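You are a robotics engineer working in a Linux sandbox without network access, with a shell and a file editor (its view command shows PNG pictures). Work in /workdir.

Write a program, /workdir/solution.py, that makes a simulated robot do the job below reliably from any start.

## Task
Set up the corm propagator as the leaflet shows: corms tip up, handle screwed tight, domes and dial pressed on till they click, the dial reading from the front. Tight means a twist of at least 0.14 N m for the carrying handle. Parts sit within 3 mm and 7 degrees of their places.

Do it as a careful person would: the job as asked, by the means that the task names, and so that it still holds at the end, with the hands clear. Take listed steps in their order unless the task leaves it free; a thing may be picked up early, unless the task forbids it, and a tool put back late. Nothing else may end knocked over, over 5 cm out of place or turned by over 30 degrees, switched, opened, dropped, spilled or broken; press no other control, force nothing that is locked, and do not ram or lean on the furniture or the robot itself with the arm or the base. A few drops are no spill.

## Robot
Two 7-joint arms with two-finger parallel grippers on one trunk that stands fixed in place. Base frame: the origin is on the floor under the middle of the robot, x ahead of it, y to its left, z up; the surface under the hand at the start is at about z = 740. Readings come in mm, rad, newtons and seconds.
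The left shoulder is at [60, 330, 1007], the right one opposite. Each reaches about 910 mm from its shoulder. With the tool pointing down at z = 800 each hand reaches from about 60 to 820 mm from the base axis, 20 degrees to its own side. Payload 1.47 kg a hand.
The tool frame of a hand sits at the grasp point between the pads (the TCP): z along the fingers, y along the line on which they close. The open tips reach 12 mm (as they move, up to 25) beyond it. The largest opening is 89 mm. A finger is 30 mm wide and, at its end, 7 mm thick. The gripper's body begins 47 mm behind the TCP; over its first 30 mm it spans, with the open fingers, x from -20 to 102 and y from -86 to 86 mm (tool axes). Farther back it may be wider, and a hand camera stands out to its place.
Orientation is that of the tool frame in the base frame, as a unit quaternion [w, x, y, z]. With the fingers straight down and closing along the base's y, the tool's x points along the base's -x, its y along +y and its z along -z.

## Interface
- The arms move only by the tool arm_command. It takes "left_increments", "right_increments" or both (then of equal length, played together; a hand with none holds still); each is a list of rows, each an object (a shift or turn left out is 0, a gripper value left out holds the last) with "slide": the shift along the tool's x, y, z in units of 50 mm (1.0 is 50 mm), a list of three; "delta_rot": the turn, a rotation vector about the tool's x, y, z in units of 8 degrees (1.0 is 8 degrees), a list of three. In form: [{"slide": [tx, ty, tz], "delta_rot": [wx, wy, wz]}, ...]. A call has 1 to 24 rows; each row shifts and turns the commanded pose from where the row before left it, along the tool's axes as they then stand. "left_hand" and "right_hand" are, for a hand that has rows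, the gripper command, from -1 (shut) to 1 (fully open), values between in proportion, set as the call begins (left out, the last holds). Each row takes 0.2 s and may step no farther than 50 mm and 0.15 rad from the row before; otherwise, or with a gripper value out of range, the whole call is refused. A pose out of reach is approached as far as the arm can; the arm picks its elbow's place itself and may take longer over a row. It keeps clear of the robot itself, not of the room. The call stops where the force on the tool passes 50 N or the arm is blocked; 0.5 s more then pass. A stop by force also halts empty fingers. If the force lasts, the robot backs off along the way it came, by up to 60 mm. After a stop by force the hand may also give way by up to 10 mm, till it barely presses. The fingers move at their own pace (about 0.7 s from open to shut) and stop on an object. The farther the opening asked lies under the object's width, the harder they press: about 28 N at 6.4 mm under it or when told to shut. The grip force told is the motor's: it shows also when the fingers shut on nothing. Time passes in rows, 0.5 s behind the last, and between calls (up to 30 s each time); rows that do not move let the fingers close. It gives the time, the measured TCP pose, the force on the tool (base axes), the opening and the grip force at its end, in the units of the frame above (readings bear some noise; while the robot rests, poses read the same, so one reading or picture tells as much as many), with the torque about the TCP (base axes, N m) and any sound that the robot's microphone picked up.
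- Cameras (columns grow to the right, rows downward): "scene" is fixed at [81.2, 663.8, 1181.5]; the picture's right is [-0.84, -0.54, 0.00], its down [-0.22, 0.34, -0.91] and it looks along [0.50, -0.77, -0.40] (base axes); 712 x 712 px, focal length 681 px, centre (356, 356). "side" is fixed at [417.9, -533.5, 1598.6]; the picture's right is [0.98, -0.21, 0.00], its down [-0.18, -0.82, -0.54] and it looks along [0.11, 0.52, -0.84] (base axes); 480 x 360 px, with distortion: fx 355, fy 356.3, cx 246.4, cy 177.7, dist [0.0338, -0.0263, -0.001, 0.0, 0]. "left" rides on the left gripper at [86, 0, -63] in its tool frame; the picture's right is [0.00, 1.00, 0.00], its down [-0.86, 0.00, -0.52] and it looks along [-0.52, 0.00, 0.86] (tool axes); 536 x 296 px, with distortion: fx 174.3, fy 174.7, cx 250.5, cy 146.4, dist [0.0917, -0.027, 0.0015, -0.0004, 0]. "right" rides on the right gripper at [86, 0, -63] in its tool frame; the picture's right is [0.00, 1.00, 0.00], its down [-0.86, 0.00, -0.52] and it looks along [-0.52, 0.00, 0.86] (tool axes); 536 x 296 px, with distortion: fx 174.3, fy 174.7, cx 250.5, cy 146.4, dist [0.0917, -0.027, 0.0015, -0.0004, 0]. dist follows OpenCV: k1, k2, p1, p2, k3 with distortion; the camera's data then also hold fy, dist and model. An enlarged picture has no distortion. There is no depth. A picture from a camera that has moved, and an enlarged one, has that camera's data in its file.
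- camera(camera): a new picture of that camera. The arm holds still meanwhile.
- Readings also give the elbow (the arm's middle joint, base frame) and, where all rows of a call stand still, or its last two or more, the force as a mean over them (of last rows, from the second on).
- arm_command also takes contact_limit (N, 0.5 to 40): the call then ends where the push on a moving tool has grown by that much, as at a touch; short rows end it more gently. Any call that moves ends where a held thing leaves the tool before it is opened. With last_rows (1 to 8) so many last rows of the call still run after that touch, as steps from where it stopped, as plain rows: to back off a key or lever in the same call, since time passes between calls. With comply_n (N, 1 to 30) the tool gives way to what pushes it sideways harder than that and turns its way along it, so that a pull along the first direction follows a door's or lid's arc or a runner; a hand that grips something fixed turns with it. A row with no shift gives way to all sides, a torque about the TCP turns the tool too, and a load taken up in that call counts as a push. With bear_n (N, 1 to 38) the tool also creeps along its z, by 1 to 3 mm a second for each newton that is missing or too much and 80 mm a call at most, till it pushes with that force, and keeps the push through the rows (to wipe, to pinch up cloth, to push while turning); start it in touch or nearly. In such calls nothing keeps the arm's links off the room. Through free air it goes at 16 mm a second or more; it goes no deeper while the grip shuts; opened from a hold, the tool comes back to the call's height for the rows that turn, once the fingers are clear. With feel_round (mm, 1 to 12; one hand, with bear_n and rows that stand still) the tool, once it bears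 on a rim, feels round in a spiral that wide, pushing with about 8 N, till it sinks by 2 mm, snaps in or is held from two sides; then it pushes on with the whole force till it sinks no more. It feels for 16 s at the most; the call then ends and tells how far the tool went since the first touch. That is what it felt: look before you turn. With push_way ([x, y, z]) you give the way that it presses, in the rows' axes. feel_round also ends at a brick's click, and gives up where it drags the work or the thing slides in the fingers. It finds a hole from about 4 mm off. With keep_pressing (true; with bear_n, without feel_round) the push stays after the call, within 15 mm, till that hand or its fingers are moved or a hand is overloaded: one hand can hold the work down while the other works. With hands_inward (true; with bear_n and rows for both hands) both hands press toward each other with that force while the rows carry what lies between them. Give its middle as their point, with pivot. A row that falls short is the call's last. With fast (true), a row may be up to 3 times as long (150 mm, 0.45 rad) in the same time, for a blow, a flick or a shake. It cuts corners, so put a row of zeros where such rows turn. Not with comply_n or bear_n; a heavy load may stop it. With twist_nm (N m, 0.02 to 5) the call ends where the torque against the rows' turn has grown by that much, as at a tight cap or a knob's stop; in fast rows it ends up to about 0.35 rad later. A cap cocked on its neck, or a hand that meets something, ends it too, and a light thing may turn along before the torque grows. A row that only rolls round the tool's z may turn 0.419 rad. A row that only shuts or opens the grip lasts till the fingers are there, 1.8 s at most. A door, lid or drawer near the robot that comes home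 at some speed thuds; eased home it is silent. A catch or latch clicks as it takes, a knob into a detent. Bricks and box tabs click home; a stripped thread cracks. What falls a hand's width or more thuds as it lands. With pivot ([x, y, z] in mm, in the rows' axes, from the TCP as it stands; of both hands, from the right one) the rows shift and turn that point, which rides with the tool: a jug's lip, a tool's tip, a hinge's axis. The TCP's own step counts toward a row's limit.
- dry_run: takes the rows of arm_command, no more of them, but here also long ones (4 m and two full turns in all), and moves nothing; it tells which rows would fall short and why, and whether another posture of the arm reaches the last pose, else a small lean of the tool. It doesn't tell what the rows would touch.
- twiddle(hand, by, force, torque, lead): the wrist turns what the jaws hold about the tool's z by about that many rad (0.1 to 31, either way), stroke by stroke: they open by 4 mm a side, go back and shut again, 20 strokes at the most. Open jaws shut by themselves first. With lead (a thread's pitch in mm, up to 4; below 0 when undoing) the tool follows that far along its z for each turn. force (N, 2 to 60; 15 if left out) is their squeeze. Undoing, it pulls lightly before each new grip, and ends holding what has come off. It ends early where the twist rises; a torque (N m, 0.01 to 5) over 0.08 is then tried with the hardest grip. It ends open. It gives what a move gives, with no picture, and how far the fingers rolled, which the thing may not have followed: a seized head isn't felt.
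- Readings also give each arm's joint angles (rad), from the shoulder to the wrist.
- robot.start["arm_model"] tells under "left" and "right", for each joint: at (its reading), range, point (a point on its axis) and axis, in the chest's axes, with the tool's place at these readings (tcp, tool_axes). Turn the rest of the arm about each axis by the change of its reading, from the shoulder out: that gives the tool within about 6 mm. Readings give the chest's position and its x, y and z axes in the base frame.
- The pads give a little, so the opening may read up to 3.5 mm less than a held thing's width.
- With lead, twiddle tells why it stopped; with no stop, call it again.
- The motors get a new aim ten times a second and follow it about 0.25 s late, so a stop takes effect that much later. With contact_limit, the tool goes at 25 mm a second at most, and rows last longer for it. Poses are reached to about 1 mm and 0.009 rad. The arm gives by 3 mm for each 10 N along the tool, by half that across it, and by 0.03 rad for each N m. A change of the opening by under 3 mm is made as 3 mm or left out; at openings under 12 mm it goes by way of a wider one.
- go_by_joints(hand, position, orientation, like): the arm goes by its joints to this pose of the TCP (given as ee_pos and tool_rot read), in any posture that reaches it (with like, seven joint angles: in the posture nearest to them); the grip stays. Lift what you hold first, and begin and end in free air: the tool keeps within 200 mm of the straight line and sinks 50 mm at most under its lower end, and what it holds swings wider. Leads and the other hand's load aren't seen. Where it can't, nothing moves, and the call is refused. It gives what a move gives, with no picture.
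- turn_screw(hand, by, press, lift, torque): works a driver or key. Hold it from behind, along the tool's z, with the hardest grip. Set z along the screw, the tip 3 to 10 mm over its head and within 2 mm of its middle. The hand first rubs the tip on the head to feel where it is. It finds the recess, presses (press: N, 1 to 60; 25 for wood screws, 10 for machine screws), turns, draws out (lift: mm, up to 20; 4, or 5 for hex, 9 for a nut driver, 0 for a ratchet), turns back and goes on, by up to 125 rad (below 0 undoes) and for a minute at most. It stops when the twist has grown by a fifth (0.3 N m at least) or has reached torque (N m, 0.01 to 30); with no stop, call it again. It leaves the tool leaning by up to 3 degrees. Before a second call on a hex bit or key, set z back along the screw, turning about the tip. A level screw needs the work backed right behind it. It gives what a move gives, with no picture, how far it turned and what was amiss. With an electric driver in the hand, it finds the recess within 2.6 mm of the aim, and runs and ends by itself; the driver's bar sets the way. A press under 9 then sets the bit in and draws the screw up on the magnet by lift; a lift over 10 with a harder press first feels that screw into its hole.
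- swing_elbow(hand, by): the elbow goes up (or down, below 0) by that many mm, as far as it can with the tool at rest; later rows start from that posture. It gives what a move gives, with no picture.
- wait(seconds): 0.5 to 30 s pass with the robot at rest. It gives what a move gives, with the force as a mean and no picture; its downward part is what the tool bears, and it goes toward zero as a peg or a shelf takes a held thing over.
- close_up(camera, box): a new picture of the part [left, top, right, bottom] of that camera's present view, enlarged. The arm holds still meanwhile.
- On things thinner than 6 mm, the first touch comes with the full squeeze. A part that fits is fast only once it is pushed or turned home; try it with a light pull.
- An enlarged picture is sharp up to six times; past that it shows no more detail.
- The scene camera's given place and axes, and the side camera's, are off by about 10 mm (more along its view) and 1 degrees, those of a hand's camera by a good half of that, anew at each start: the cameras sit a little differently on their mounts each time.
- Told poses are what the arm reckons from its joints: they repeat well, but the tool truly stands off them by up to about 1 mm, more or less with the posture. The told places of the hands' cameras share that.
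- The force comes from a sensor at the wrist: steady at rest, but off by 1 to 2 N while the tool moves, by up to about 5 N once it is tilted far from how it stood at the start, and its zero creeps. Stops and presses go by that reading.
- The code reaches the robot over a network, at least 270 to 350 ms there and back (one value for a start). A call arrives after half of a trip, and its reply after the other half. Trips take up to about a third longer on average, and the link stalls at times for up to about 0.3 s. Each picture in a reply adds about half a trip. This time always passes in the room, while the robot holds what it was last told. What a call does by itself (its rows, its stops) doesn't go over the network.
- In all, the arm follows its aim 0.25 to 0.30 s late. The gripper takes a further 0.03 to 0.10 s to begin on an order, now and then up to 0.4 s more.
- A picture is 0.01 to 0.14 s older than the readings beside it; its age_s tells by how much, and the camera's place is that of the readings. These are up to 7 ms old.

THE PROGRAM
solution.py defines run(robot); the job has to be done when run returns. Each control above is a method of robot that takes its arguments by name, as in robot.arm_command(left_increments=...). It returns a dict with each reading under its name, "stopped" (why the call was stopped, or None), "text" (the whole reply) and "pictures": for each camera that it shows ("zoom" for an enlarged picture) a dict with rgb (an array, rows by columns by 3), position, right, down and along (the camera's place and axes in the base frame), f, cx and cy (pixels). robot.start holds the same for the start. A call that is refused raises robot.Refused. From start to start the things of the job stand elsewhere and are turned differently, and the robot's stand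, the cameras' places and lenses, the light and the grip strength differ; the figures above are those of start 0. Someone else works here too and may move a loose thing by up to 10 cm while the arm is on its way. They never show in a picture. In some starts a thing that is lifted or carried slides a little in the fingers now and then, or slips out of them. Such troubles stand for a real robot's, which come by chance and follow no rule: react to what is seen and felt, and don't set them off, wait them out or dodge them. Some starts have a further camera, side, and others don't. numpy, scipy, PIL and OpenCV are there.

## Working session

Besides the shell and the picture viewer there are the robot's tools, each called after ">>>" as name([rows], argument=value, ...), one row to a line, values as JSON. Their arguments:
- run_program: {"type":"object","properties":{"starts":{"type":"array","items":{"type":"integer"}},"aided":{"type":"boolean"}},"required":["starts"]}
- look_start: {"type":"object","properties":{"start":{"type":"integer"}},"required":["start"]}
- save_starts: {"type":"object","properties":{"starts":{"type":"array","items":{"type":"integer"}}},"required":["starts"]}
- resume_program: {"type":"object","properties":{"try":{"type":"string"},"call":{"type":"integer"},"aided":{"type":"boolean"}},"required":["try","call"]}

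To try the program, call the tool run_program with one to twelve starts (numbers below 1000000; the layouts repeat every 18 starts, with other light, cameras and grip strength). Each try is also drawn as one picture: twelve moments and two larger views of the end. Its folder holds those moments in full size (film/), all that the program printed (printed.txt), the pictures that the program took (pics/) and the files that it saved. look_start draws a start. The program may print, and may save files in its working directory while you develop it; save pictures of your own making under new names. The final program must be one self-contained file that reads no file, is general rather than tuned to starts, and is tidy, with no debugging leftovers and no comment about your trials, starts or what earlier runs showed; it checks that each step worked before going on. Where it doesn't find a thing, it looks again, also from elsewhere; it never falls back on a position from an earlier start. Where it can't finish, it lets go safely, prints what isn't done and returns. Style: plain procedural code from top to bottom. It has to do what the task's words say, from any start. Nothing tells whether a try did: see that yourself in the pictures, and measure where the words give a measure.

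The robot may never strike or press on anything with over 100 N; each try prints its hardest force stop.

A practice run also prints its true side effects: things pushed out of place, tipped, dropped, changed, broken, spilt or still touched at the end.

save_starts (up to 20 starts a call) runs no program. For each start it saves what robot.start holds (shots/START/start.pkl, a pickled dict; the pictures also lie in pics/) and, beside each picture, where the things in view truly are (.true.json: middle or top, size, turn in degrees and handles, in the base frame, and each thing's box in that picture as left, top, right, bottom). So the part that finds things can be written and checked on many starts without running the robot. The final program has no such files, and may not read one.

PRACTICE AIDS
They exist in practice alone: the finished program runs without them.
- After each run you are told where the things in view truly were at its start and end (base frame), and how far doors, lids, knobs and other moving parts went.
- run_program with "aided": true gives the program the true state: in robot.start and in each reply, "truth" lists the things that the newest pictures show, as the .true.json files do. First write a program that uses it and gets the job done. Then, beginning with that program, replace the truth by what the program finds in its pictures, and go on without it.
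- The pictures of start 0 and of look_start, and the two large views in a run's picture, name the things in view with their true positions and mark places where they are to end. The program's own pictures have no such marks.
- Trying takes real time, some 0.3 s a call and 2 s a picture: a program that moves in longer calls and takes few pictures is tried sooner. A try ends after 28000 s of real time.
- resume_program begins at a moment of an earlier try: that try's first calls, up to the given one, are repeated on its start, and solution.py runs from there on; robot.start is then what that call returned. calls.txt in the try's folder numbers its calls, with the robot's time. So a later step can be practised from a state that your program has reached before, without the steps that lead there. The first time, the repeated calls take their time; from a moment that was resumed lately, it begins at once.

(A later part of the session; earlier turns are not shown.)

```bash
cd /workdir; ls; wc -l p*.py dbg.py; cat mk.sh mkx.sh; cat p1_shapes.py p3_move.py
```

```text
__pycache__
bak1
bak2
bak3
bak4
c0L.npy
c0R.npy
cp.py
dbg.py
dev.py
ed.py
fitbase.py
fitfing.py
geo.py
lib0.py
lib1.py
log.txt
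mk.sh
mkx.sh
mont.py
p1_shapes.py
p2_fit.py
p2b_find.py
p2c_stray.py
p3_move.py
p4_plan.py
p5_look.py
p6_base.py
p7_parts.py
p7b_recover.py
p8_run.py
pics
pl.sh
pr.sh
runs
sheet.py
shots
solution.py
start0
sv.py
t1.py
t10.py
t11.py
t12.py
t2.py
t3.py
t4.py
t5.py
t6.py
t7.py
t7.sh
t8.py
t9.py
tv.py
v
vis0.py
x0.py
x1.py
x10.py
x11.py
x12.py
x2.py
x20.py
x21.py
x3.py
x4.py
x5.py
x6.py
x7.py
x8.py
x9.py
xlib.py
  267 p1_shapes.py
  132 p2_fit.py
  108 p2b_find.py
  133 p2c_stray.py
  162 p3_move.py
  169 p4_plan.py
  139 p5_look.py
   93 p6_base.py
  268 p7_parts.py
  200 p7b_recover.py
  130 p8_run.py
   76 dbg.py
 1877 total
cat p1_shapes.py p2_fit.py p2b_find.py p2c_stray.py dbg.py p3_move.py p4_plan.py p5_look.py p6_base.py p7_parts.py p7b_recover.py p8_run.py > solution.py; echo "RESUME = '$1'" >> solution.py; python3 -m py_compile solution.py
cat p1_shapes.py p2_fit.py p2b_find.py p2c_stray.py dbg.py p3_move.py p4_plan.py p5_look.py p6_base.py p7_parts.py p7b_recover.py p8_run.py $1 > solution.py; echo "RESUME = '$2'" >> solution.py; echo "$3" >> solution.py; python3 -m py_compile solution.py
from itertools import product

import cv2
import numpy as np
from scipy import ndimage
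from scipy.spatial.transform import Rotation as Rot

UP = np.array([0.0, 0.0, 1.0])
SIDE = {"left": 1, "right": -1}
OTHER = {"left": "right", "right": "left"}
OPEN = 88.8
TABLE = 740.0
HIGH = 980.0
# What is known of the table and of the arms.
STATE = {"edge": np.inf, "leaflet": 870, "base": None, "trays": {}, "loose": {}, "stands": [], "seated": []}
ARMS = {"left": {}, "right": {}}

# ---------------------------------------------------------------- shapes
# All sizes are in mm. A thing's origin is the middle of its foot; that of the base lies under
# its stud, with x to the right and y to the back. Round parts are given as (height, radius).
PROFILES = {
    "cup": [(0, 19.5), (36, 23.5)],
    "corm": [(0, 6), (4, 8), (19, 8), (25, 5.8), (27, 3), (34, 0.6)],
    "dome": [(0, 26.8), (5.4, 26.8), (5.5, 23.5), (36.3, 22), (39.8, 19), (40, 7), (50.5, 7), (52, 5.8)],
    "dial": [(0, 17), (16, 17), (17.3, 15.5)],
    "handle": [(0, 7.5), (13.5, 7.5), (18, 4.75), (93, 4.75), (96, 15), (110.5, 15), (114.7, 11)],
}
CORNERS = [(-1, -1), (1, -1), (-1, 1), (1, 1)]
PLATE = 16.0
RINGS = [np.array([45.0 * i, 42.0 * j, PLATE]) for i, j in CORNERS]
SLOTS = [np.array([100.0 * i, 42.0 * j, PLATE]) for i, j in CORNERS]
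DIAL_RING = np.array([0.0, -90.0, PLATE])
TRAY = (144.0, 123.0)


def turn(degrees):
    c, s = np.cos(np.radians(degrees)), np.sin(np.radians(degrees))
    return np.array([[c, -s, 0], [s, c, 0], [0, 0, 1.0]])


def unit(v):
    return v / (np.linalg.norm(v, axis=-1, keepdims=True) + 1e-12)


def wrap(degrees):
    return (degrees + 180) % 360 - 180


def yaw_of(R):
    return np.degrees(np.arctan2(R[1, 0], R[0, 0]))


def lean_of(R):
    return np.degrees(np.arccos(np.clip(R[2, 2], -1, 1)))


def to_world(frame, P):
    return np.asarray(P, float) @ frame["R"].T + frame["p"]


def to_local(frame, P):
    return (np.asarray(P, float) - frame["p"]) @ frame["R"]


def placed(frame, thing):
    """A thing that is given in a frame, as it stands in the world."""
    return dict(thing, p=to_world(frame, thing["p"]), R=frame["R"] @ thing["R"])


def relative(frame, thing):
    return dict(thing, p=to_local(frame, thing["p"]), R=frame["R"].T @ thing["R"])


def tip_z(gap):
    """How far the fingertips reach beyond the TCP at this opening."""
    return np.sqrt(55.0 ** 2 - (35.5 - (OPEN - gap) / 2) ** 2) - 30.0


def box_distance(P, middle, half):
    d = np.abs(P - middle) - half
    return np.linalg.norm(np.maximum(d, 0), axis=-1) + np.minimum(d.max(-1), 0)


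def round_distance(P, profile):
    z, r = np.array(profile, float).T
    side = np.hypot(P[..., 0], P[..., 1]) - np.interp(P[..., 2], z, r)
    d = np.stack([side, np.maximum(z[0] - P[..., 2], P[..., 2] - z[-1])], -1)
    return np.linalg.norm(np.maximum(d, 0), axis=-1) + np.minimum(d.max(-1), 0)


def hand_boxes(gap):
    """The gripper as boxes (middle, half sizes) in the tool frame."""
    tip, y = tip_z(gap), gap / 2
    knuckle = 51 + 0.42 * gap
    boxes = [((0, 0, -62), (24, 50, 15)), ((0, 0, -150), (37, 50, 73)),
             ((-44, 0, -99), (12, 18, 20)), ((90, 0, -80), (16, 13, 18)), ((56, 0, -108), (22, 6, 18))]
    for s in (-1, 1):
        boxes += [((0, s * (y + 3.5), tip - 20), (16, 3.5, 20)),
                  ((0, s * (y + 10), tip - 27), (10, 3.5, 17)),
                  ((0, s * (y + 10), tip - 50), (15, 11, 10)),
                  ((0, s * (y + knuckle) / 2, tip - 66), (8, (knuckle - y) / 2, 16))]
    return [(np.array(m, float), np.array(h, float)) for m, h in boxes]


def distance(thing, P):
    """Rough signed distance of world points from a thing."""
    Q, kind = to_local(thing, P), thing["kind"]
    if kind == "hand":
        parts = [box_distance(Q, m, h) for m, h in hand_boxes(thing["gap"])]
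    elif kind == "tray":
        hollow = box_distance(Q, (0, 0, 54), (TRAY[0] - 4, TRAY[1] - 4, 50))
        parts = [np.maximum(box_distance(Q, (0, 0, 7.5), TRAY + (7.5,)), -hollow)]
    elif kind == "label":
        parts = [box_distance(Q, (0, 0, 13), (6, 1.5, 13)), box_distance(Q, (0, 0, 38), (16, 1.5, 12))]
    elif kind == "block":
        parts = [np.maximum(box_distance(Q, (0, 0, 8), (12.25, 7.65, 8)), -box_distance(Q, (0, 0, 8), (6.5, 2, 20)))]
    elif kind == "cup":
        parts = [np.maximum(round_distance(Q, PROFILES[kind]), -round_distance(Q, [(25, 8.9), (60, 8.9)]))]
    elif kind == "collar":
        parts = [np.maximum(round_distance(Q, [(0, 15), (8, 15)]), 9 - np.hypot(Q[..., 0], Q[..., 1]))]
    elif kind == "base":
        parts = [box_distance(Q, (0, -15, 8), (120, 97.5, 8)), round_distance(Q, [(16, 4), (26.5, 4), (28, 2.7)])]
        parts += [box_distance(Q, s + (0, 0, 8), (10.2, 5.6, 8)) for s in SLOTS]
        for c, inner, outer, top in [(c, 22.5, 25.5, 11) for c in RINGS] + [(DIAL_RING, 18.2, 20.5, 6)]:
            wall = round_distance(Q - c, [(0, outer), (top, outer)])
            parts.append(np.maximum(wall, inner - np.hypot(Q[..., 0] - c[0], Q[..., 1] - c[1])))
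    else:
        parts = [round_distance(Q, PROFILES[kind])]
    return np.min(parts, axis=0)


# An outline is an array of edge samples: point, direction of the edge, way to its brighter side.
def circle(middle, radius, bright=0, count=48):
    a = np.arange(count) * 2 * np.pi / count
    out = np.c_[np.cos(a), np.sin(a), 0 * a]
    return np.c_[np.add(middle, radius * out), np.cross(UP, out), out * bright]


def line(a, b, bright=(0, 0, 0), step=2.0):
    a, b = np.array(a, float), np.array(b, float)
    count = max(2, int(np.linalg.norm(b - a) / step))
    s = (np.arange(count)[:, None] + 0.5) / count
    return np.c_[a + s * (b - a), np.tile(unit(b - a), (count, 1)), np.tile(bright, (count, 1))]


def rectangle(middle, hx, hy, bright=0, cut=1.0, step=2.0):
    sides = []
    for s in (-1, 1):
        sides.append(line((cut - hx, s * hy, 0), (hx - cut, s * hy, 0), (0, s * bright, 0), step))
        sides.append(line((s * hx, cut - hy, 0), (s * hx, hy - cut, 0), (s * bright, 0, 0), step))
    sides = np.vstack(sides)
    sides[:, :3] += middle
    return sides


def flanks(eye, low, high, step=2.0):
    """The two silhouette lines of a cone between two (height, radius) pairs."""
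    (z0, r0), (z1, r1) = low, high
    ratio = (r0 + (r1 - r0) * (eye[2] - z0) / (z1 - z0)) / max(np.hypot(eye[0], eye[1]), 1e-6)
    if abs(ratio) > 0.9:
        return np.zeros((0, 9))
    lines = []
    for s in (-1, 1):
        a = np.arctan2(eye[1], eye[0]) + s * np.arccos(ratio)
        out = np.array([np.cos(a), np.sin(a), 0])
        lines.append(line(r0 * out + z0 * UP, r1 * out + z1 * UP, step=step))
    return np.vstack(lines)


def outline(thing, eye):
    """The edges of a thing in its own frame, for an eye at that place."""
    kind = thing["kind"]
    if kind == "hand":
        tip, y, edges = tip_z(thing["gap"]), thing["gap"] / 2, []
        for s in (-1, 1):
            edges += [line((15.3, s * (y + 7.2), tip - 13), (15.3, s * (y + 7.2), tip - 3), (0, s, 0), 1),
                      line((15.3, s * (y + 2.5), tip - 1.5), (15.3, s * (y + 6), tip - 1.5), UP, 0.4),
                      line((-12, s * y, tip - 0.7), (12, s * y, tip - 0.7), UP),
                      line((-15, s * y, tip - 25), (-15, s * y, tip - 6), (-1, 0, 0))]
    elif kind == "tray":
        edges = [rectangle(15 * UP, *TRAY, cut=15, step=8)]
    elif kind == "block":
        edges = [rectangle(16 * UP, 12.25, 7.65, step=0.7)]
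    elif kind == "collar":
        edges = [circle(8 * UP, 15)]
    elif kind == "base":
        edges = [circle(DIAL_RING + 6 * UP, 20.5, -1), circle(DIAL_RING + 5.3 * UP, 17.4, 1)]
        if thing.get("rough"):
            edges += [rectangle((0, -15, 15), 120, 97.5, cut=8, step=3)]
        for ring, slot in zip(RINGS, SLOTS):
            edges += [circle(ring + 11 * UP, 25.5, -1), circle(ring + 9.8 * UP, 21.25, 1),
                      rectangle(slot + 16.1 * UP, 10.25, 5.6, -1), rectangle(slot + 14.7 * UP, 6.5, 1.87, 1)]
    elif kind == "label":
        edges = []
        for y in (-1.5, 1.5):
            edges += [line((-15, y, 50), (15, y, 50))]
            for s in (-1, 1):
                edges += [line((s * 16, y, 27), (s * 16, y, 49)), line((s * 7, y, 26), (s * 15, y, 26)),
                          line((s * 6, y, 1), (s * 6, y, 25)), line((s * 0.5, y, 0), (s * 5.5, y, 0))]
        edges += [line((s * 16, -1, z), (s * 16, 1, z), step=0.5) for s in (-1, 1) for z in (26, 50)]
        edges += [line((s * 6, -1, 0), (s * 6, 1, 0), step=0.5) for s in (-1, 1)]
    else:
        shape = PROFILES[kind]
        edges = [flanks(eye, a, b) for a, b in zip(shape, shape[1:]) if b[0] - a[0] > 3]
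        rims = {"cup": [(0.8, 19.6, 0), (36, 23.45, 0), (34, 19.9, -1), (31, 8.9, 1)],
                "corm": [(4, 8, 0) if unit(eye)[2] > 0.6 else (0.4, 6.4, 0), (27, 3, 0)],
                "dome": [(5.4, 26.8, 0), (36.3, 22, 0), (40.3, 7, -1), (50.5, 7, -1)],
                "dial": [(0, 17, 0), (16, 16.9, 0), (17.3, 14.8, -1)],
                "handle": [(0, 7.5, 0), (96, 14.9, 0), (110.5, 14.9, 0), (114.7, 11, 0)]}[kind]
        edges += [circle(z * UP, r, bright, int(16 + 2 * r)) for z, r, bright in rims]
    return np.vstack(edges)


def disc(z, radius, count=8):
    return circle(z * UP, radius, count=count)[:, :3]


BRIM = rectangle(10 * UP, TRAY[0] - 14, TRAY[1] - 14, step=25)[:, :3]
PLAQUE = [(x, 0, z) for x in (-13, 0, 13) for z in (29, 47)]
TEXT = [(x, 0, z) for x in (-8, 0, 8) for z in (34, 42)]
TAB = [(x, 0, z) for x in (-3, 3) for z in (4, 13, 22)]
SPROUT = [("green", True, disc(31, 0.7)), ("green", False, disc(31, 9))]
HOLDER = [("wood", True, [(x, y, 10) for x in (-9, 9) for y in (-4, 4)]), ("wood", False, [(-20, 0, 10), (20, 0, 10)])]
# Where a thing shows (or doesn't show) a colour.
MARKS = {
    "brown tray": [("brown", True, BRIM)],
    "purple tray": [("purple", True, BRIM)],
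    "base": [("pale", True, disc(16, 78, 16))],
    "cup": [("green", True, disc(35, 22, 12)), ("pale", True, disc(34, 15))],
    "dark corm": SPROUT + [("dark", True, disc(16, 4.5))],
    "pale corm": SPROUT + [("dark", False, disc(16, 4.5)), ("wood", True, disc(16, 4.5))],
    "dome": [("pale", True, disc(52, 3.5)), ("green", False, disc(36, 21)), ("wood", False, disc(38, 15))],
    "dial": [("pale", True, disc(17.3, 11.5)), ("pale", False, disc(17.3, 20))],
    "handle": [("wood", True, np.r_[disc(114, 7), disc(103, 9)])],
    "black label": HOLDER + [("dark", True, PLAQUE)],
    "white label": HOLDER + [("pale", True, PLAQUE)],
}
STRAY_MARKS = dict(MARKS, **{
    "cup": [("green", True, [(0, -22, 33), (0, 22, 33), (21, 0, 25), (20, 0, 12)])],
    "dome": [("pale", True, disc(47, 4)), ("glassy", True, np.r_[disc(10, 17), disc(26, 17)])],
    "dial": [("gold", True, disc(14, 16.2, 12))],
    "black label": [("black", True, TAB), ("lettered", True, TEXT)],
    "white label": [("pale", True, TAB + PLAQUE), ("lettered", True, TEXT)],
})
# Upright cylinders (x, y, top, radius) that a thing fits in.
COLUMNS = {
    "cup": [(0, 0, 36, 23.5)],
    "corm": [(0, 0, 25, 8), (0, 0, 34, 3)],
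    "dome": [(0, 0, 6, 27), (0, 0, 40, 23.5), (0, 0, 52, 7)],
    "dial": [(0, 0, 17.3, 17)],
    "handle": [(0, 0, 115, 15)],
    "label": [(x, 0, 50, 3) for x in range(-14, 15, 7)] + [(-5, 0, 16, 9), (5, 0, 16, 9)],
    "collar": [(0, 0, 8, 15)],
    "block": [(-5, 0, 16, 9), (5, 0, 16, 9)],
    "tray": [(x, y, 15, 3) for x, y, _ in rectangle(0, TRAY[0] - 3, TRAY[1] - 3, step=12)[:, :3]],
    "base": [(0, 0, 28, 4), (0, -90, 22, 20.5)] + [(x, y, 27, 25.5) for x, y, _ in RINGS]
            + [(x + shift, y, 32, 7.5) for x, y, _ in SLOTS for shift in (-5, 5)],
}
# What corms and labels stand in on their trays.
STANDS = {kind: [{"kind": stand, "p": np.zeros(3), "R": np.eye(3)}] for kind, stand in (("corm", "collar"), ("label", "block"))}
# How a thing is held: height of the fingertips over its foot, its width there, opening on the way to it.
GRIPS = {"handle": (92.5, 29.6, 48), "dial": (8.5, 33.6, 46), "cup": (22, 46.1, 62), "corm": (12.5, 15.7, 28),
         "dome": (42, 14.1, 28), "label": (34, 2.9, 16), "slot": (3, 11.2, 26)}
# How a lying part is held so that its top stays free for the other hand: where along it the pads' middle may be,
# and how far the fingertips go past its axis, at least and at most.
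SIDE_GRIPS = {"handle": ((70, 60, 50, 40), 3.5, 8), "dial": ((-8.5,), 6, 12), "cup": ((4, -2), 6, 12),
              "corm": ((-4.5,), 3, 7), "dome": ((24,), 6, 12), "label": ((7, 0), 0, 3)}


# ---------------------------------------------------------------- arms
def orient(yaw, tilt):
    """Tool pointing down, its camera side turned away from 'yaw', its fingers leant toward it by 'tilt'."""
    return Rot.from_euler("ZY", [yaw, -tilt], degrees=True).as_matrix() @ np.diag([-1.0, 1.0, -1.0])


def shoulder(hand):
    return np.array([60.0, 330.0 * SIDE[hand], 1007.0])


def heading(hand, p):
    return np.degrees(np.arctan2(p[1] - shoulder(hand)[1], p[0] - shoulder(hand)[0]))


def wrist_yaw(hand, p, yaw):
    """The same yaw, give or take whole turns, as the wrist would reach it at p."""
    middle = heading(hand, p) + 180 * SIDE[hand]
    return middle + wrap(yaw - middle)


def stretch(hand, p, R):
    """How far upper arm and forearm have to span for this pose; they can span 648 mm."""
    way = shoulder(hand) - p + 269 * R[:, 2]
    along = way @ R[:, 2]
    return np.hypot(along, np.linalg.norm(way - along * R[:, 2]) - 76)


def within_reach(hand, p, R, span=635):
    p = np.array(p, float)
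    for _ in range(200):
        if stretch(hand, p, R) > span:
            p[:2] += 2 * unit((shoulder(hand) - p)[:2])
    return p


def note(reply):
    for hand, arm in ARMS.items():
        w, x, y, z = reply[hand + "_tool_rot"]
        arm.update(p=np.array(reply[hand + "_ee_pos"], float), R=Rot.from_quat([x, y, z, w]).as_matrix(),
                   gap=reply[hand + "_finger_gap"], force=np.array(reply[hand + "_ft_force"], float),
                   joints=reply[hand + "_joint angles"])
    STATE["reply"] = reply
    trace(reply)  #dbg
    return reply


def take_aim_from_reading(hand):
    arm = ARMS[hand]
    yaw = np.degrees(np.arctan2(-arm["R"][0, 1], arm["R"][1, 1]))
    rough = heading(hand, arm["p"]) + SIDE[hand] * (np.degrees(arm["joints"][6]) + 180)
    rough = arm.get("yaw", rough) if abs(wrap(yaw - arm.get("yaw", yaw))) < 5 else rough
    z = turn(-yaw) @ arm["R"][:, 2]
    arm.update(aim=arm["p"].copy(), aim_R=arm["R"].copy(), yaw=rough + wrap(yaw - rough),
               tilt=np.degrees(np.arctan2(z[0], -z[2])))


def lost(hand):
    """Whether a part that was held has left the fingers."""
    return "held" in ARMS[hand] and ARMS[hand]["gap"] < 1.5


def follow(hand, poses, gap=None, step=45.0, **options):
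    """Leads the hand in straight lines through poses (x, y, z, yaw, tilt)."""
    arm = ARMS[hand]
    way = [np.r_[arm["aim"], arm["yaw"], arm["tilt"]]]
    for pose in poses:
        change = pose - way[-1]
        count = np.ceil(max(1, np.linalg.norm(change[:3]) / step, np.linalg.norm(change[3:]) / 7.5))
        way += list(np.linspace(way[-1], pose, int(count) + 1)[1:])
    rows, p, R = [], arm["aim"], arm["aim_R"]
    for pose in way[1:]:
        rotation = Rot.from_matrix(R.T @ orient(*pose[3:])).as_rotvec(degrees=True)
        rows.append({"slide": ((pose[:3] - p) @ R / 50).tolist(), "delta_rot": (rotation / 8).tolist()})
        p, R = pose[:3], orient(*pose[3:])
    rows += [{}, {}]
    if gap is not None:
        options[hand + "_hand"] = float(np.clip(2 * gap / OPEN - 1, -1, 1))
    for first in range(0, len(rows), 24):
        reply = note(STATE["robot"].arm_command(**{hand + "_increments": rows[first:first + 24]}, **options))
        if reply["stopped"] or "out of reach" in reply["text"] or lost(hand):
            take_aim_from_reading(hand)
            return reply
    arm.update(aim=p, aim_R=R, yaw=way[-1][3], tilt=way[-1][4])
    if "bear_n" in options:
        take_aim_from_reading(hand)
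    return reply


def move(hand, p=None, yaw=None, tilt=None, gap=None, **options):
    """Goes straight to a pose; what is left out stays as it is."""
    arm = ARMS[hand]
    pose = np.r_[arm["aim"] if p is None else p, arm["yaw"] if yaw is None else yaw, arm["tilt"] if tilt is None else tilt]
    return follow(hand, [pose], gap, **options)


def swing(hand, p, yaw, tilt):
    """Goes by the joints to a pose high over the table and ends with the elbow up, if the arm can."""
    side, ahead = SIDE[hand], heading(hand, p)
    like = [np.radians(-side * ahead), 0, 0, 1.9, 0, 1.3, np.radians(side * (yaw - ahead) - 180)]
    x, y, z, w = Rot.from_matrix(orient(yaw, tilt)).as_quat()
    try:
        note(STATE["robot"].go_by_joints(hand=hand, position=p.tolist(), orientation=[w, x, y, z], like=like))
    except STATE["robot"].Refused as e:
        print("SWING REFUSED", hand, p.round(), yaw, tilt, ARMS[hand]["p"], ARMS[hand]["joints"], e)  #dbg
        return
    ARMS[hand].pop("yaw")
    take_aim_from_reading(hand)
    st(hand, "swing %s" % (ARMS[hand]["p"] - p).round(1))  #dbg


def settle(hand, p, point=(0, 0, 0), **options):
    """Brings a point of the tool to p, and trims the aim till the readings show it there."""
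    arm = ARMS[hand]
    for attempt in range(5):
        miss = p - to_world(arm, point)
        if attempt and np.linalg.norm(miss * (1, 1, 0.5)) < 0.3 + 0.1 * attempt:
            break
        aim = p - arm["aim_R"] @ point
        if attempt:
            arm["aim"] = aim - miss * (1.0 if attempt == 1 else 0.7)
        if move(hand, aim, **options)["stopped"]:
            return False
    return True


def tool(hand):
    return {"kind": "hand", "p": ARMS[hand]["p"], "R": ARMS[hand]["R"], "gap": ARMS[hand]["gap"]}


def hand_view(hand, view):
    """A view from a hand's camera, set where the calibration says the camera really sits."""
    arm = ARMS[hand]
    return dict(view, p=to_world(arm, arm["mount"]["p"]), R=arm["R"] @ arm["mount"]["R"],
                hands=[tool(hand)], white=arm["white"])


def ball(p, size):
    return p + size / 2 * unit(np.indices((3, 3, 3)).reshape(3, -1).T - 1.0)


def look(hand, P):
    """An enlarged picture that takes in these points."""
    lens = hand_view(hand, ARMS[hand]["lens"])
    frame = np.array(lens["rgb"].shape[1::-1])
    uv = np.clip(project(lens, P), 0, frame)
    half = frame * np.clip((np.ptp(uv, axis=0) / frame).max(), 1 / 6, 0.98) / 2
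    middle = np.clip((uv.min(0) + uv.max(0)) / 2, half, frame - half)
    reply = STATE["robot"].close_up(camera=hand, box=np.r_[middle - half, middle + half].tolist())
    DBG["truth"] = reply.get("truth")  #dbg
    return hand_view(hand, make_view(reply["pictures"]["zoom"]))


def begin(robot):
    if RESUME: return restore(robot, RESUME)  #dbg
    STATE["robot"] = robot
    note(robot.start)
    for hand, arm in ARMS.items():
        take_aim_from_reading(hand)
        lens = make_view(robot.start["pictures"][hand])
        arm.update(lens=lens, white=np.ones(3), mount={"p": to_local(arm, lens["p"]), "R": arm["R"].T @ lens["R"]})
```

```bash
cd /workdir; cat p4_plan.py p5_look.py
```

```text
# ---------------------------------------------------------------- keeping clear
# The hand camera's line of sight to the grip while the hand hovers, in the tool frame.
SIGHT = np.linspace((86, 0, -88), (35, 0, -15), 10)


def seated():
    return [placed(STATE["base"], part) for part in STATE["seated"]]


def loose():
    return sum(STATE["loose"].values(), [])


def carried(hand):
    return placed(ARMS[hand], ARMS[hand]["held"])


def columns(but=None):
    """All that stands on the table as upright cylinders (x, y, top, radius), except at one spot.
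    The first one is for the leaflet behind the trays."""
    found = [(STATE["leaflet"] + 9000, 0, 1100, 9000)]
    for thing in list(STATE["trays"].values()) + STATE["stands"] + loose() + ([STATE["base"]] + seated() if STATE["base"] else []):
        found += [tuple(to_world(thing, c[:3])) + (c[3],) for c in COLUMNS[thing["kind"]]]
    found = np.array(found)
    return found if but is None else found[np.linalg.norm(found[:, :2] - but[:2], axis=1) > 17]


def hand_points(gap, held=None):
    """Points all over the gripper and what it holds, in the tool frame."""
    points = []
    for middle, half in hand_boxes(gap):
        ticks = [np.linspace(-h, h, int(h / 5) + 2) for h in half[:2]] + [[half[2], max(-half[2], half[2] - 20)]]
        points.append(middle + np.stack(np.meshgrid(*ticks), -1).reshape(-1, 3))
    for x, y, top, radius in COLUMNS[held["kind"]] if held else []:
        points += [to_world(held, disc(z, radius, 12) + (x, y, 0)) for z in (0, top)]
    return np.vstack(points)


def gaps(points, p, R, things):
    """How far each point of the hand lies beside each of the columns near it, and how far over it."""
    things = things[np.linalg.norm(things[:, :2] - p[:2], axis=1) - things[:, 3] < 230]
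    P = (points @ R.T + p)[:, None]
    return np.hypot(P[..., 0] - things[:, 0], P[..., 1] - things[:, 1]) - things[:, 3], P[..., 2] - things[:, 2]


def clearance(points, p, R, things):
    return np.min(np.maximum(*gaps(points, p, R, things)), initial=99)


def shaft(hand, p, yaw, tilt, z):
    """Poses straight up from p to the height z, drawn toward the shoulder where the arm falls short."""
    heights = np.linspace(p[2], z, int(abs(z - p[2]) / 25) + 2)
    return [np.r_[within_reach(hand, np.r_[p[:2], h], orient(yaw, tilt), 641), yaw, tilt] for h in heights]


def rise(hand, by, **options):
    arm = ARMS[hand]
    return follow(hand, shaft(hand, arm["aim"], arm["yaw"], arm["tilt"], arm["aim"][2] + by)[1:], **options)


def route(hand, end, points):
    """Poses across to the end pose that run no higher than it takes to clear everything.
    A held part goes round high things rather than over them, and keeps off the table's edge."""
    arm, things, ways = ARMS[hand], columns(), []
    start = np.r_[arm["aim"], arm["yaw"], arm["tilt"]]
    level, length = max(start[2], end[2]), np.linalg.norm((end - start)[:2])
    for detour in range(-150, 151, 30) if arm.get("held") and length > 150 else [0]:
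        share = np.linspace(0, 1, int(max((length + abs(detour)) / 20, np.abs(end - start)[3:].max() / 7)) + 2)[:, None]
        way = start + share * (end - start)
        way[:, :3] += detour * np.minimum(1, 2 - 4 * abs(share - 0.5)) * unit(np.cross(UP, (end - start)[:3]))
        for pose in way:
            beside, over = gaps(points, pose[:3], orient(*pose[3:]), things)
            pose[2] = max(level, min(pose[2] + 12 - np.min(over[beside < 12], initial=99), HIGH))
        z = ndimage.maximum_filter1d(way[:, 2], 3)
        way[:, 2] = np.minimum(np.maximum.accumulate(z), np.maximum.accumulate(z[::-1])[::-1])
        reached = np.array([np.r_[within_reach(hand, pose[:3], orient(*pose[3:]), 641), pose[3:]] for pose in way])
        risk = way[:, 2] + 0.6 * np.maximum(STATE["edge"] + 130 - way[:, 0], 0)
        ways.append((risk.mean() + abs(detour) * (0.05 + np.abs(reached - way).max()), reached))
    return min(ways, key=lambda way: way[0])[1]


def travel(hand, p, yaw, tilt, gap=None):
    """Goes up, across and down to a pose; an empty hand goes far ways by its joints.
    Tells whether it got there, with what it held."""
    arm, p = ARMS[hand], np.array(p, float)
    yaw, held = wrist_yaw(hand, p, yaw), arm.get("held")
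    if np.linalg.norm(np.r_[p - arm["aim"], yaw - arm["yaw"], tilt - arm["tilt"]]) < 8:
        return not move(hand, p, yaw, tilt, gap)["stopped"] and not lost(hand)
    if not held and (abs(yaw - arm["yaw"]) > 60 or np.linalg.norm((p - arm["aim"])[:2]) > 200 or abs(arm["joints"][2]) > 0.8):
        high = HIGH + 130 * ("held" in ARMS[OTHER[hand]])
        if arm["aim"][2] < high - 1 and rise(hand, high - arm["aim"][2])["stopped"]:
            return False
        swing(hand, within_reach(hand, np.r_[p[:2], max(p[2], high)], orient(yaw, tilt)), yaw, tilt)
    across = route(hand, np.r_[p, yaw, tilt], hand_points(max(arm["gap"], gap or 0), held))
    if held: print("route", across[::3, :3].round().astype(int).tolist())  #dbg
    up = shaft(hand, arm["aim"], arm["yaw"], arm["tilt"], across[0, 2])
    down = shaft(hand, p, yaw, tilt, across[-1, 2])[::-1]
    for poses, opening in ((up[1:], None), (across[1:], gap), (down[1:], None)):
        if opening or np.linalg.norm(poses[-1] - np.r_[arm["aim"], arm["yaw"], arm["tilt"]]) > 0.5:
            reply = follow(hand, poses, opening, step=25 if held else 45)
            st(hand, "travel")  #dbg
            if reply["stopped"] or lost(hand):
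                return False
    return True


def park(hand):
    p = np.array([460, 430 * SIDE[hand], 1020.0])
    if np.linalg.norm(ARMS[hand]["p"] - p) > 20:
        travel(hand, p, 45 * SIDE[hand], 0)


def use(hand):
    """Makes room for this hand, unless the other one holds a part out to it."""
    if "held" not in ARMS[OTHER[hand]]:
        park(OTHER[hand])


def grip_point(thing, yaw, tilt):
    """Where the TCP goes to hold a thing that stands upright."""
    tips, width, _ = GRIPS[thing["kind"]]
    lean = np.sin(np.radians(tilt))
    return thing["p"] + turn(yaw) @ (20 * lean, 0, tips + 15 * abs(lean)) - tip_z(width) * orient(yaw, tilt)[:, 2]


def strain(hand, p, yaw, tilt):
    """How near a pose is to the limits of the arm and its wrist; 99 if it is beyond them."""
    span = stretch(hand, p + 45 * UP, orient(yaw, tilt))
    roll = SIDE[hand] * (wrist_yaw(hand, p, yaw) - heading(hand, p)) - 180
    if span > 640 or abs(roll) > 165:
        return 99
    return 0.25 * max(span - 605, 0) + 0.2 * max(abs(roll) - 155, 0) + 0.01 * (roll + 180)


def comfort(hand, thing, yaw, tilt, points, things):
    """How good a pose for taking or leaving a thing is; below -50 it can't be used."""
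    p, R = grip_point(thing, yaw, tilt), orient(yaw, tilt)
    if strain(hand, p, yaw, tilt) == 99:
        return -99
    space = clearance(points, p, R, things)
    blind = 0.4 * np.clip(12 - clearance(SIGHT, p, R, things), 0, 20)
    return min(space, 14) - strain(hand, p, yaw, tilt) - blind - 99 * (space < 1.5)


def plan(parts, goal):
    """The hand, part, yaw, tilt and yaw at the goal that make the easiest move there."""
    kind, best = goal["kind"], (-50, None)
    points, at_goal = hand_points(GRIPS[kind][2]), columns(goal["p"])
    for hand in ARMS:
        for tilt in [0] if kind == "handle" else [0, 5, -5, 10, -10, 15, -15, 20, -20, 25, -25, 30, -30]:
            if 28 - 0.5 * abs(tilt) < best[0]:
                break
            yaws = yaw_of(goal["R"]) + np.arange(0, 360, 180 if kind == "label" else 10)
            if kind == "handle":
                yaws = np.array([heading(hand, goal["p"]) - 22])
            ends = np.array([comfort(hand, goal, yaw, tilt, points, at_goal) for yaw in yaws])
            for part in parts if ends.max() > -50 else []:
                at_part = columns(part["p"])
                own = yaw_of(part["R"]) + np.arange(0, 360, 180 if kind == "label" else 10)
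                starts = np.array([comfort(hand, part, yaw, tilt, points, at_part) for yaw in own])
                turned = {"dial": 99, "label": 6}.get(kind, 0) * (1 - np.eye(len(own), len(yaws)))
                score = starts[:, None] + ends - 0.5 * abs(tilt) - turned
                i, j = np.unravel_index(score.argmax(), score.shape)
                if score[i, j] > best[0]:
                    best = (score[i, j], (hand, part, own[i], tilt, yaws[j]))
    print("plan", kind, round(best[0], 1), best[1] and (best[1][0], best[1][1]["p"].round(), np.round(best[1][2:])))  #dbg
    return best[1]


# ---------------------------------------------------------------- looking round
KIT = {"brown tray": {"cup": 4, "dark corm": 2, "pale corm": 2},
       "purple tray": {"dial": 1, "handle": 1, "dome": 4, "white label": 2, "black label": 2}}
NEAR_HAND = {"brown tray": "left", "purple tray": "right"}
LEAST_SCORE = {"cup": 0.45, "dial": 0.55, "handle": 0.4, "dome": 0.48, "corm": 0.27, "label": 0.2}
# Turn of the hand, and how far it stands back and up, for a first look and for further ones.
VIEWPOINTS = [(20, 110, 255), (50, 110, 255), (25, 60, 215), (80, 100, 290)]


def look_from(hand, target, aside, back, height, tilt=12):
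    yaw, held = heading(hand, target) + SIDE[hand] * aside, ARMS[hand].get("held")
    tilt = ARMS[hand]["tilt"] if held else tilt
    p = within_reach(hand, target + turn(yaw) @ (-back, 0, height), orient(yaw, tilt), 625)
    travel(hand, p, yaw, tilt, None if held else OPEN)


def match_fingers(hand, picture):
    """Shifts the camera's mount till the fingers are where the picture shows them; tells if they match."""
    arm, origin = ARMS[hand], dict(picture["hands"][0], p=np.zeros(3), R=np.eye(3))
    view, E = dict(picture, **arm["mount"]), outline(origin, None)[::2]
    shifts = 2.0 * (np.indices((17, 17, 33)).reshape(3, -1).T - (8, 8, 16)) @ view["R"].T
    score = edge_score(view, evidence(view, view["f"] / 100)[0], shifts[:, None] + E[:, :3], E[:, 3:6])
    fingers = max((fit(dict(origin, p=shift), [view], (8, 8, 8, 0, 0, 0.7), (4, 2.5, 1.5, 0.8))
                   for shift in shifts[np.argsort(-score)[:10]]), key=lambda f: f["match"])
    if fingers["match"] > 0.8:
        arm["mount"] = {"p": to_local(fingers, view["p"]), "R": fingers["R"].T @ view["R"]}
    show("fingers", dict(picture, **arm["mount"]), [dict(origin, match=fingers["match"])]); print(hand, "mount", arm["mount"]["p"].round(2), "%.2f" % fingers["match"])  #dbg
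    return fingers["match"] > 0.8


def fit_base(base, view, spread, reaches):
    """Fits the base together with the parts that sit on it."""
    held = [carried(hand) for hand in ARMS if ARMS[hand].get("held")]
    base = fit(dict(base, parts=STATE["seated"]), [view], spread, reaches, held)
    return dict(base, R=turn(yaw_of(base["R"])))


def spot_base(view, middle, half):
    """The base, if the picture shows it within 'half' of 'middle'."""
    found = search(view, "base", np.r_[middle[:2], TABLE], (half, half), 6, [turn(a) for a in range(0, 360, 5)], 3)
    fits = [fit_base(base, view, (10, 10, 3, 0, 0, 5), (7, 4, 2.5, 1.5)) for base in found]
    base = max(fits, key=lambda b: b["match"] * b["score"])
    show("spot", view, [base]); print("spot", [(round(float(b["score"]), 2), round(b["match"], 2)) for b in fits], fmt(base))  #dbg
    return base if base["match"] > 0.55 and base["score"] > 0.25 else None


def calibrate(hand):
    """Finds out how the hand's camera sits: its place from the fingers, its lean from the level base."""
    arm, middle = ARMS[hand], np.array([640, 30, TABLE])
    for aside, _, _ in VIEWPOINTS:
        pictures = []
        for back, height in ((260, 300), (150, 290)):
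            look_from(hand, middle, aside, back, height, 0)
            pictures.append(look(hand, to_world(arm, ball(0, 105))))
        fingers = dict(pictures[0], rgb=np.max([view["rgb"] for view in pictures], 0))
        if not match_fingers(hand, fingers):
            continue
        base = spot_base(look(hand, ball(middle, 500)), middle, 220)
        if not base:
            continue
        look_from(hand, base["p"], aside, 50, 190, 5)
        view = look(hand, to_world(base, rectangle((0, -15, 25), 115, 90)[:, :3]))
        for reaches in ((7, 4, 2.5, 1.5, 1), (3, 1.5, 1), (1.5, 1)):
            base = fit(base, [view], (10, 10, 10, 1, 1, 3), reaches)
            level = Rot.align_vectors([UP], [base["R"][:, 2]])[0].as_matrix()
            arm["mount"]["R"] = arm["R"].T @ level @ view["R"]
            match_fingers(hand, fingers)
            before, view = view, hand_view(hand, view)
            base = dict(base, p=to_world(view, to_local(before, base["p"])), R=view["R"] @ before["R"].T @ base["R"])
        show("cal", view, [base]); print("cal", fmt(base))  #dbg
        if base["match"] > 0.7:
            uv = project(view, to_world(base, disc(PLATE, 78, 60)))
            white = np.median([sample(view["rgb"][..., k], uv[in_picture(view, uv)]) for k in range(3)], 1)
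            arm["white"] = white / white.mean()
            STATE["base"] = dict(base, R=turn(yaw_of(base["R"])))
            return
    raise RuntimeError("the base wasn't found, or the %s camera couldn't be set by it" % hand)


def find_tray(name):
    hand = NEAR_HAND[name]
    middle = np.array([STATE["base"]["p"][0] - 30, STATE["base"]["p"][1] + 290 * SIDE[hand], TABLE])
    for aside, _, _ in VIEWPOINTS:
        look_from(hand, middle, aside, 130, 310, 0)
        view = look(hand, ball(middle, 600))
        tray = search(view, name, middle, (160, 140), 6, [turn(a) for a in range(-24, 25, 4)], 1)[0]
        tray = fit(tray, [view], (10, 10, 0, 0, 0, 5), (8, 5, 3, 2))
        show("tray", view, [tray]); print(name, fmt(tray), tray["score"], table_edge(view, tray))  #dbg
        if tray["score"] > 0.5 and tray["match"] > 0.6:
            STATE["trays"][name], STATE["edge"] = tray, min(STATE["edge"], table_edge(view, tray))
            STATE["leaflet"] = max(tray["p"][0] for tray in STATE["trays"].values()) + TRAY[0] + 25
            return
    raise RuntimeError("the %s wasn't found" % name)


def survey(tray_name, viewpoint):
    """Looks over a tray and notes the loose parts that stand there."""
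    hand, tray = NEAR_HAND[tray_name], STATE["trays"][tray_name]
    use(hand)
    look_from(hand, tray["p"], *viewpoint)
    half = np.add(TRAY, -10 if viewpoint == VIEWPOINTS[0] else 60)
    view = look(hand, to_world(tray, [(i * half[0], j * half[1], z) for i, j in CORNERS for z in (0, 50)]))
    wanted = {name: count - sum(part["name"] == name for part in STATE["seated"]) for name, count in KIT[tray_name].items()}
    guesses, found = [], []
    for name in filter(wanted.get, wanted):
        turns = [turn(a - 90) for a in ((-20, 0, 20) if "label" in name else (0,))]
        guesses += search(view, name, tray["p"] + 4 * UP, half + 5, 3, turns, wanted[name] + 3)
    for part in sorted(guesses, key=lambda guess: -guess["score"]):
        if not wanted[part["name"]] or part["score"] < LEAST_SCORE[part["kind"]]:
            continue
        sight = part["p"] + 15 * UP + np.arange(-150, 150, 4)[:, None] * unit(part["p"] + 15 * UP - view["p"])
        part = fit(part, [view], (4, 4, 0, 0, 0, 10 * (part["kind"] == "label")), (3, 2, 1.5))
        if part["match"] > 0.4 and all(distance(other, sight).min() > 1 for other in found + seated()):
            found.append(read_dial(view, part) if part["kind"] == "dial" else part)
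            wanted[part["name"]] -= 1
    show("survey", view, found)  #dbg
    print("    missing", {k: v for k, v in wanted.items() if v}) if any(wanted.values()) else 0  #dbg
    print("    weak", [(p["name"], p["p"].round().tolist(), round(float(p["score"]), 2)) for p in found if p["score"] < 1.2 * LEAST_SCORE[p["kind"]]]) if any(p["score"] < 1.2 * LEAST_SCORE[p["kind"]] for p in found) else 0  #dbg
    for part in STATE["loose"].get(tray_name, []):
        if wanted[part["name"]] and all(np.linalg.norm(part["p"] - other["p"]) > 15 for other in found):
            found.append(dict(part, unseen=True))
    STATE["loose"][tray_name] = found


def find_base(hand):
    """Looks for the base again, round where it was last seen."""
    use(hand)
    for aside, _, _ in VIEWPOINTS:
        look_from(hand, STATE["base"]["p"], aside, 60, 260, 5)
        view = look(hand, ball(STATE["base"]["p"], 380))
        base = fit_base(STATE["base"], view, (10, 10, 0.5, 0, 0, 5), (7, 4, 2.5, 1.5))
        show("refind", view, [base]); print("refind", fmt(base))  #dbg
        base = base if base["match"] > 0.75 else spot_base(view, STATE["base"]["p"], 130)
        if base:
            STATE["base"] = base
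            return
    raise RuntimeError("the base wasn't found again")
```

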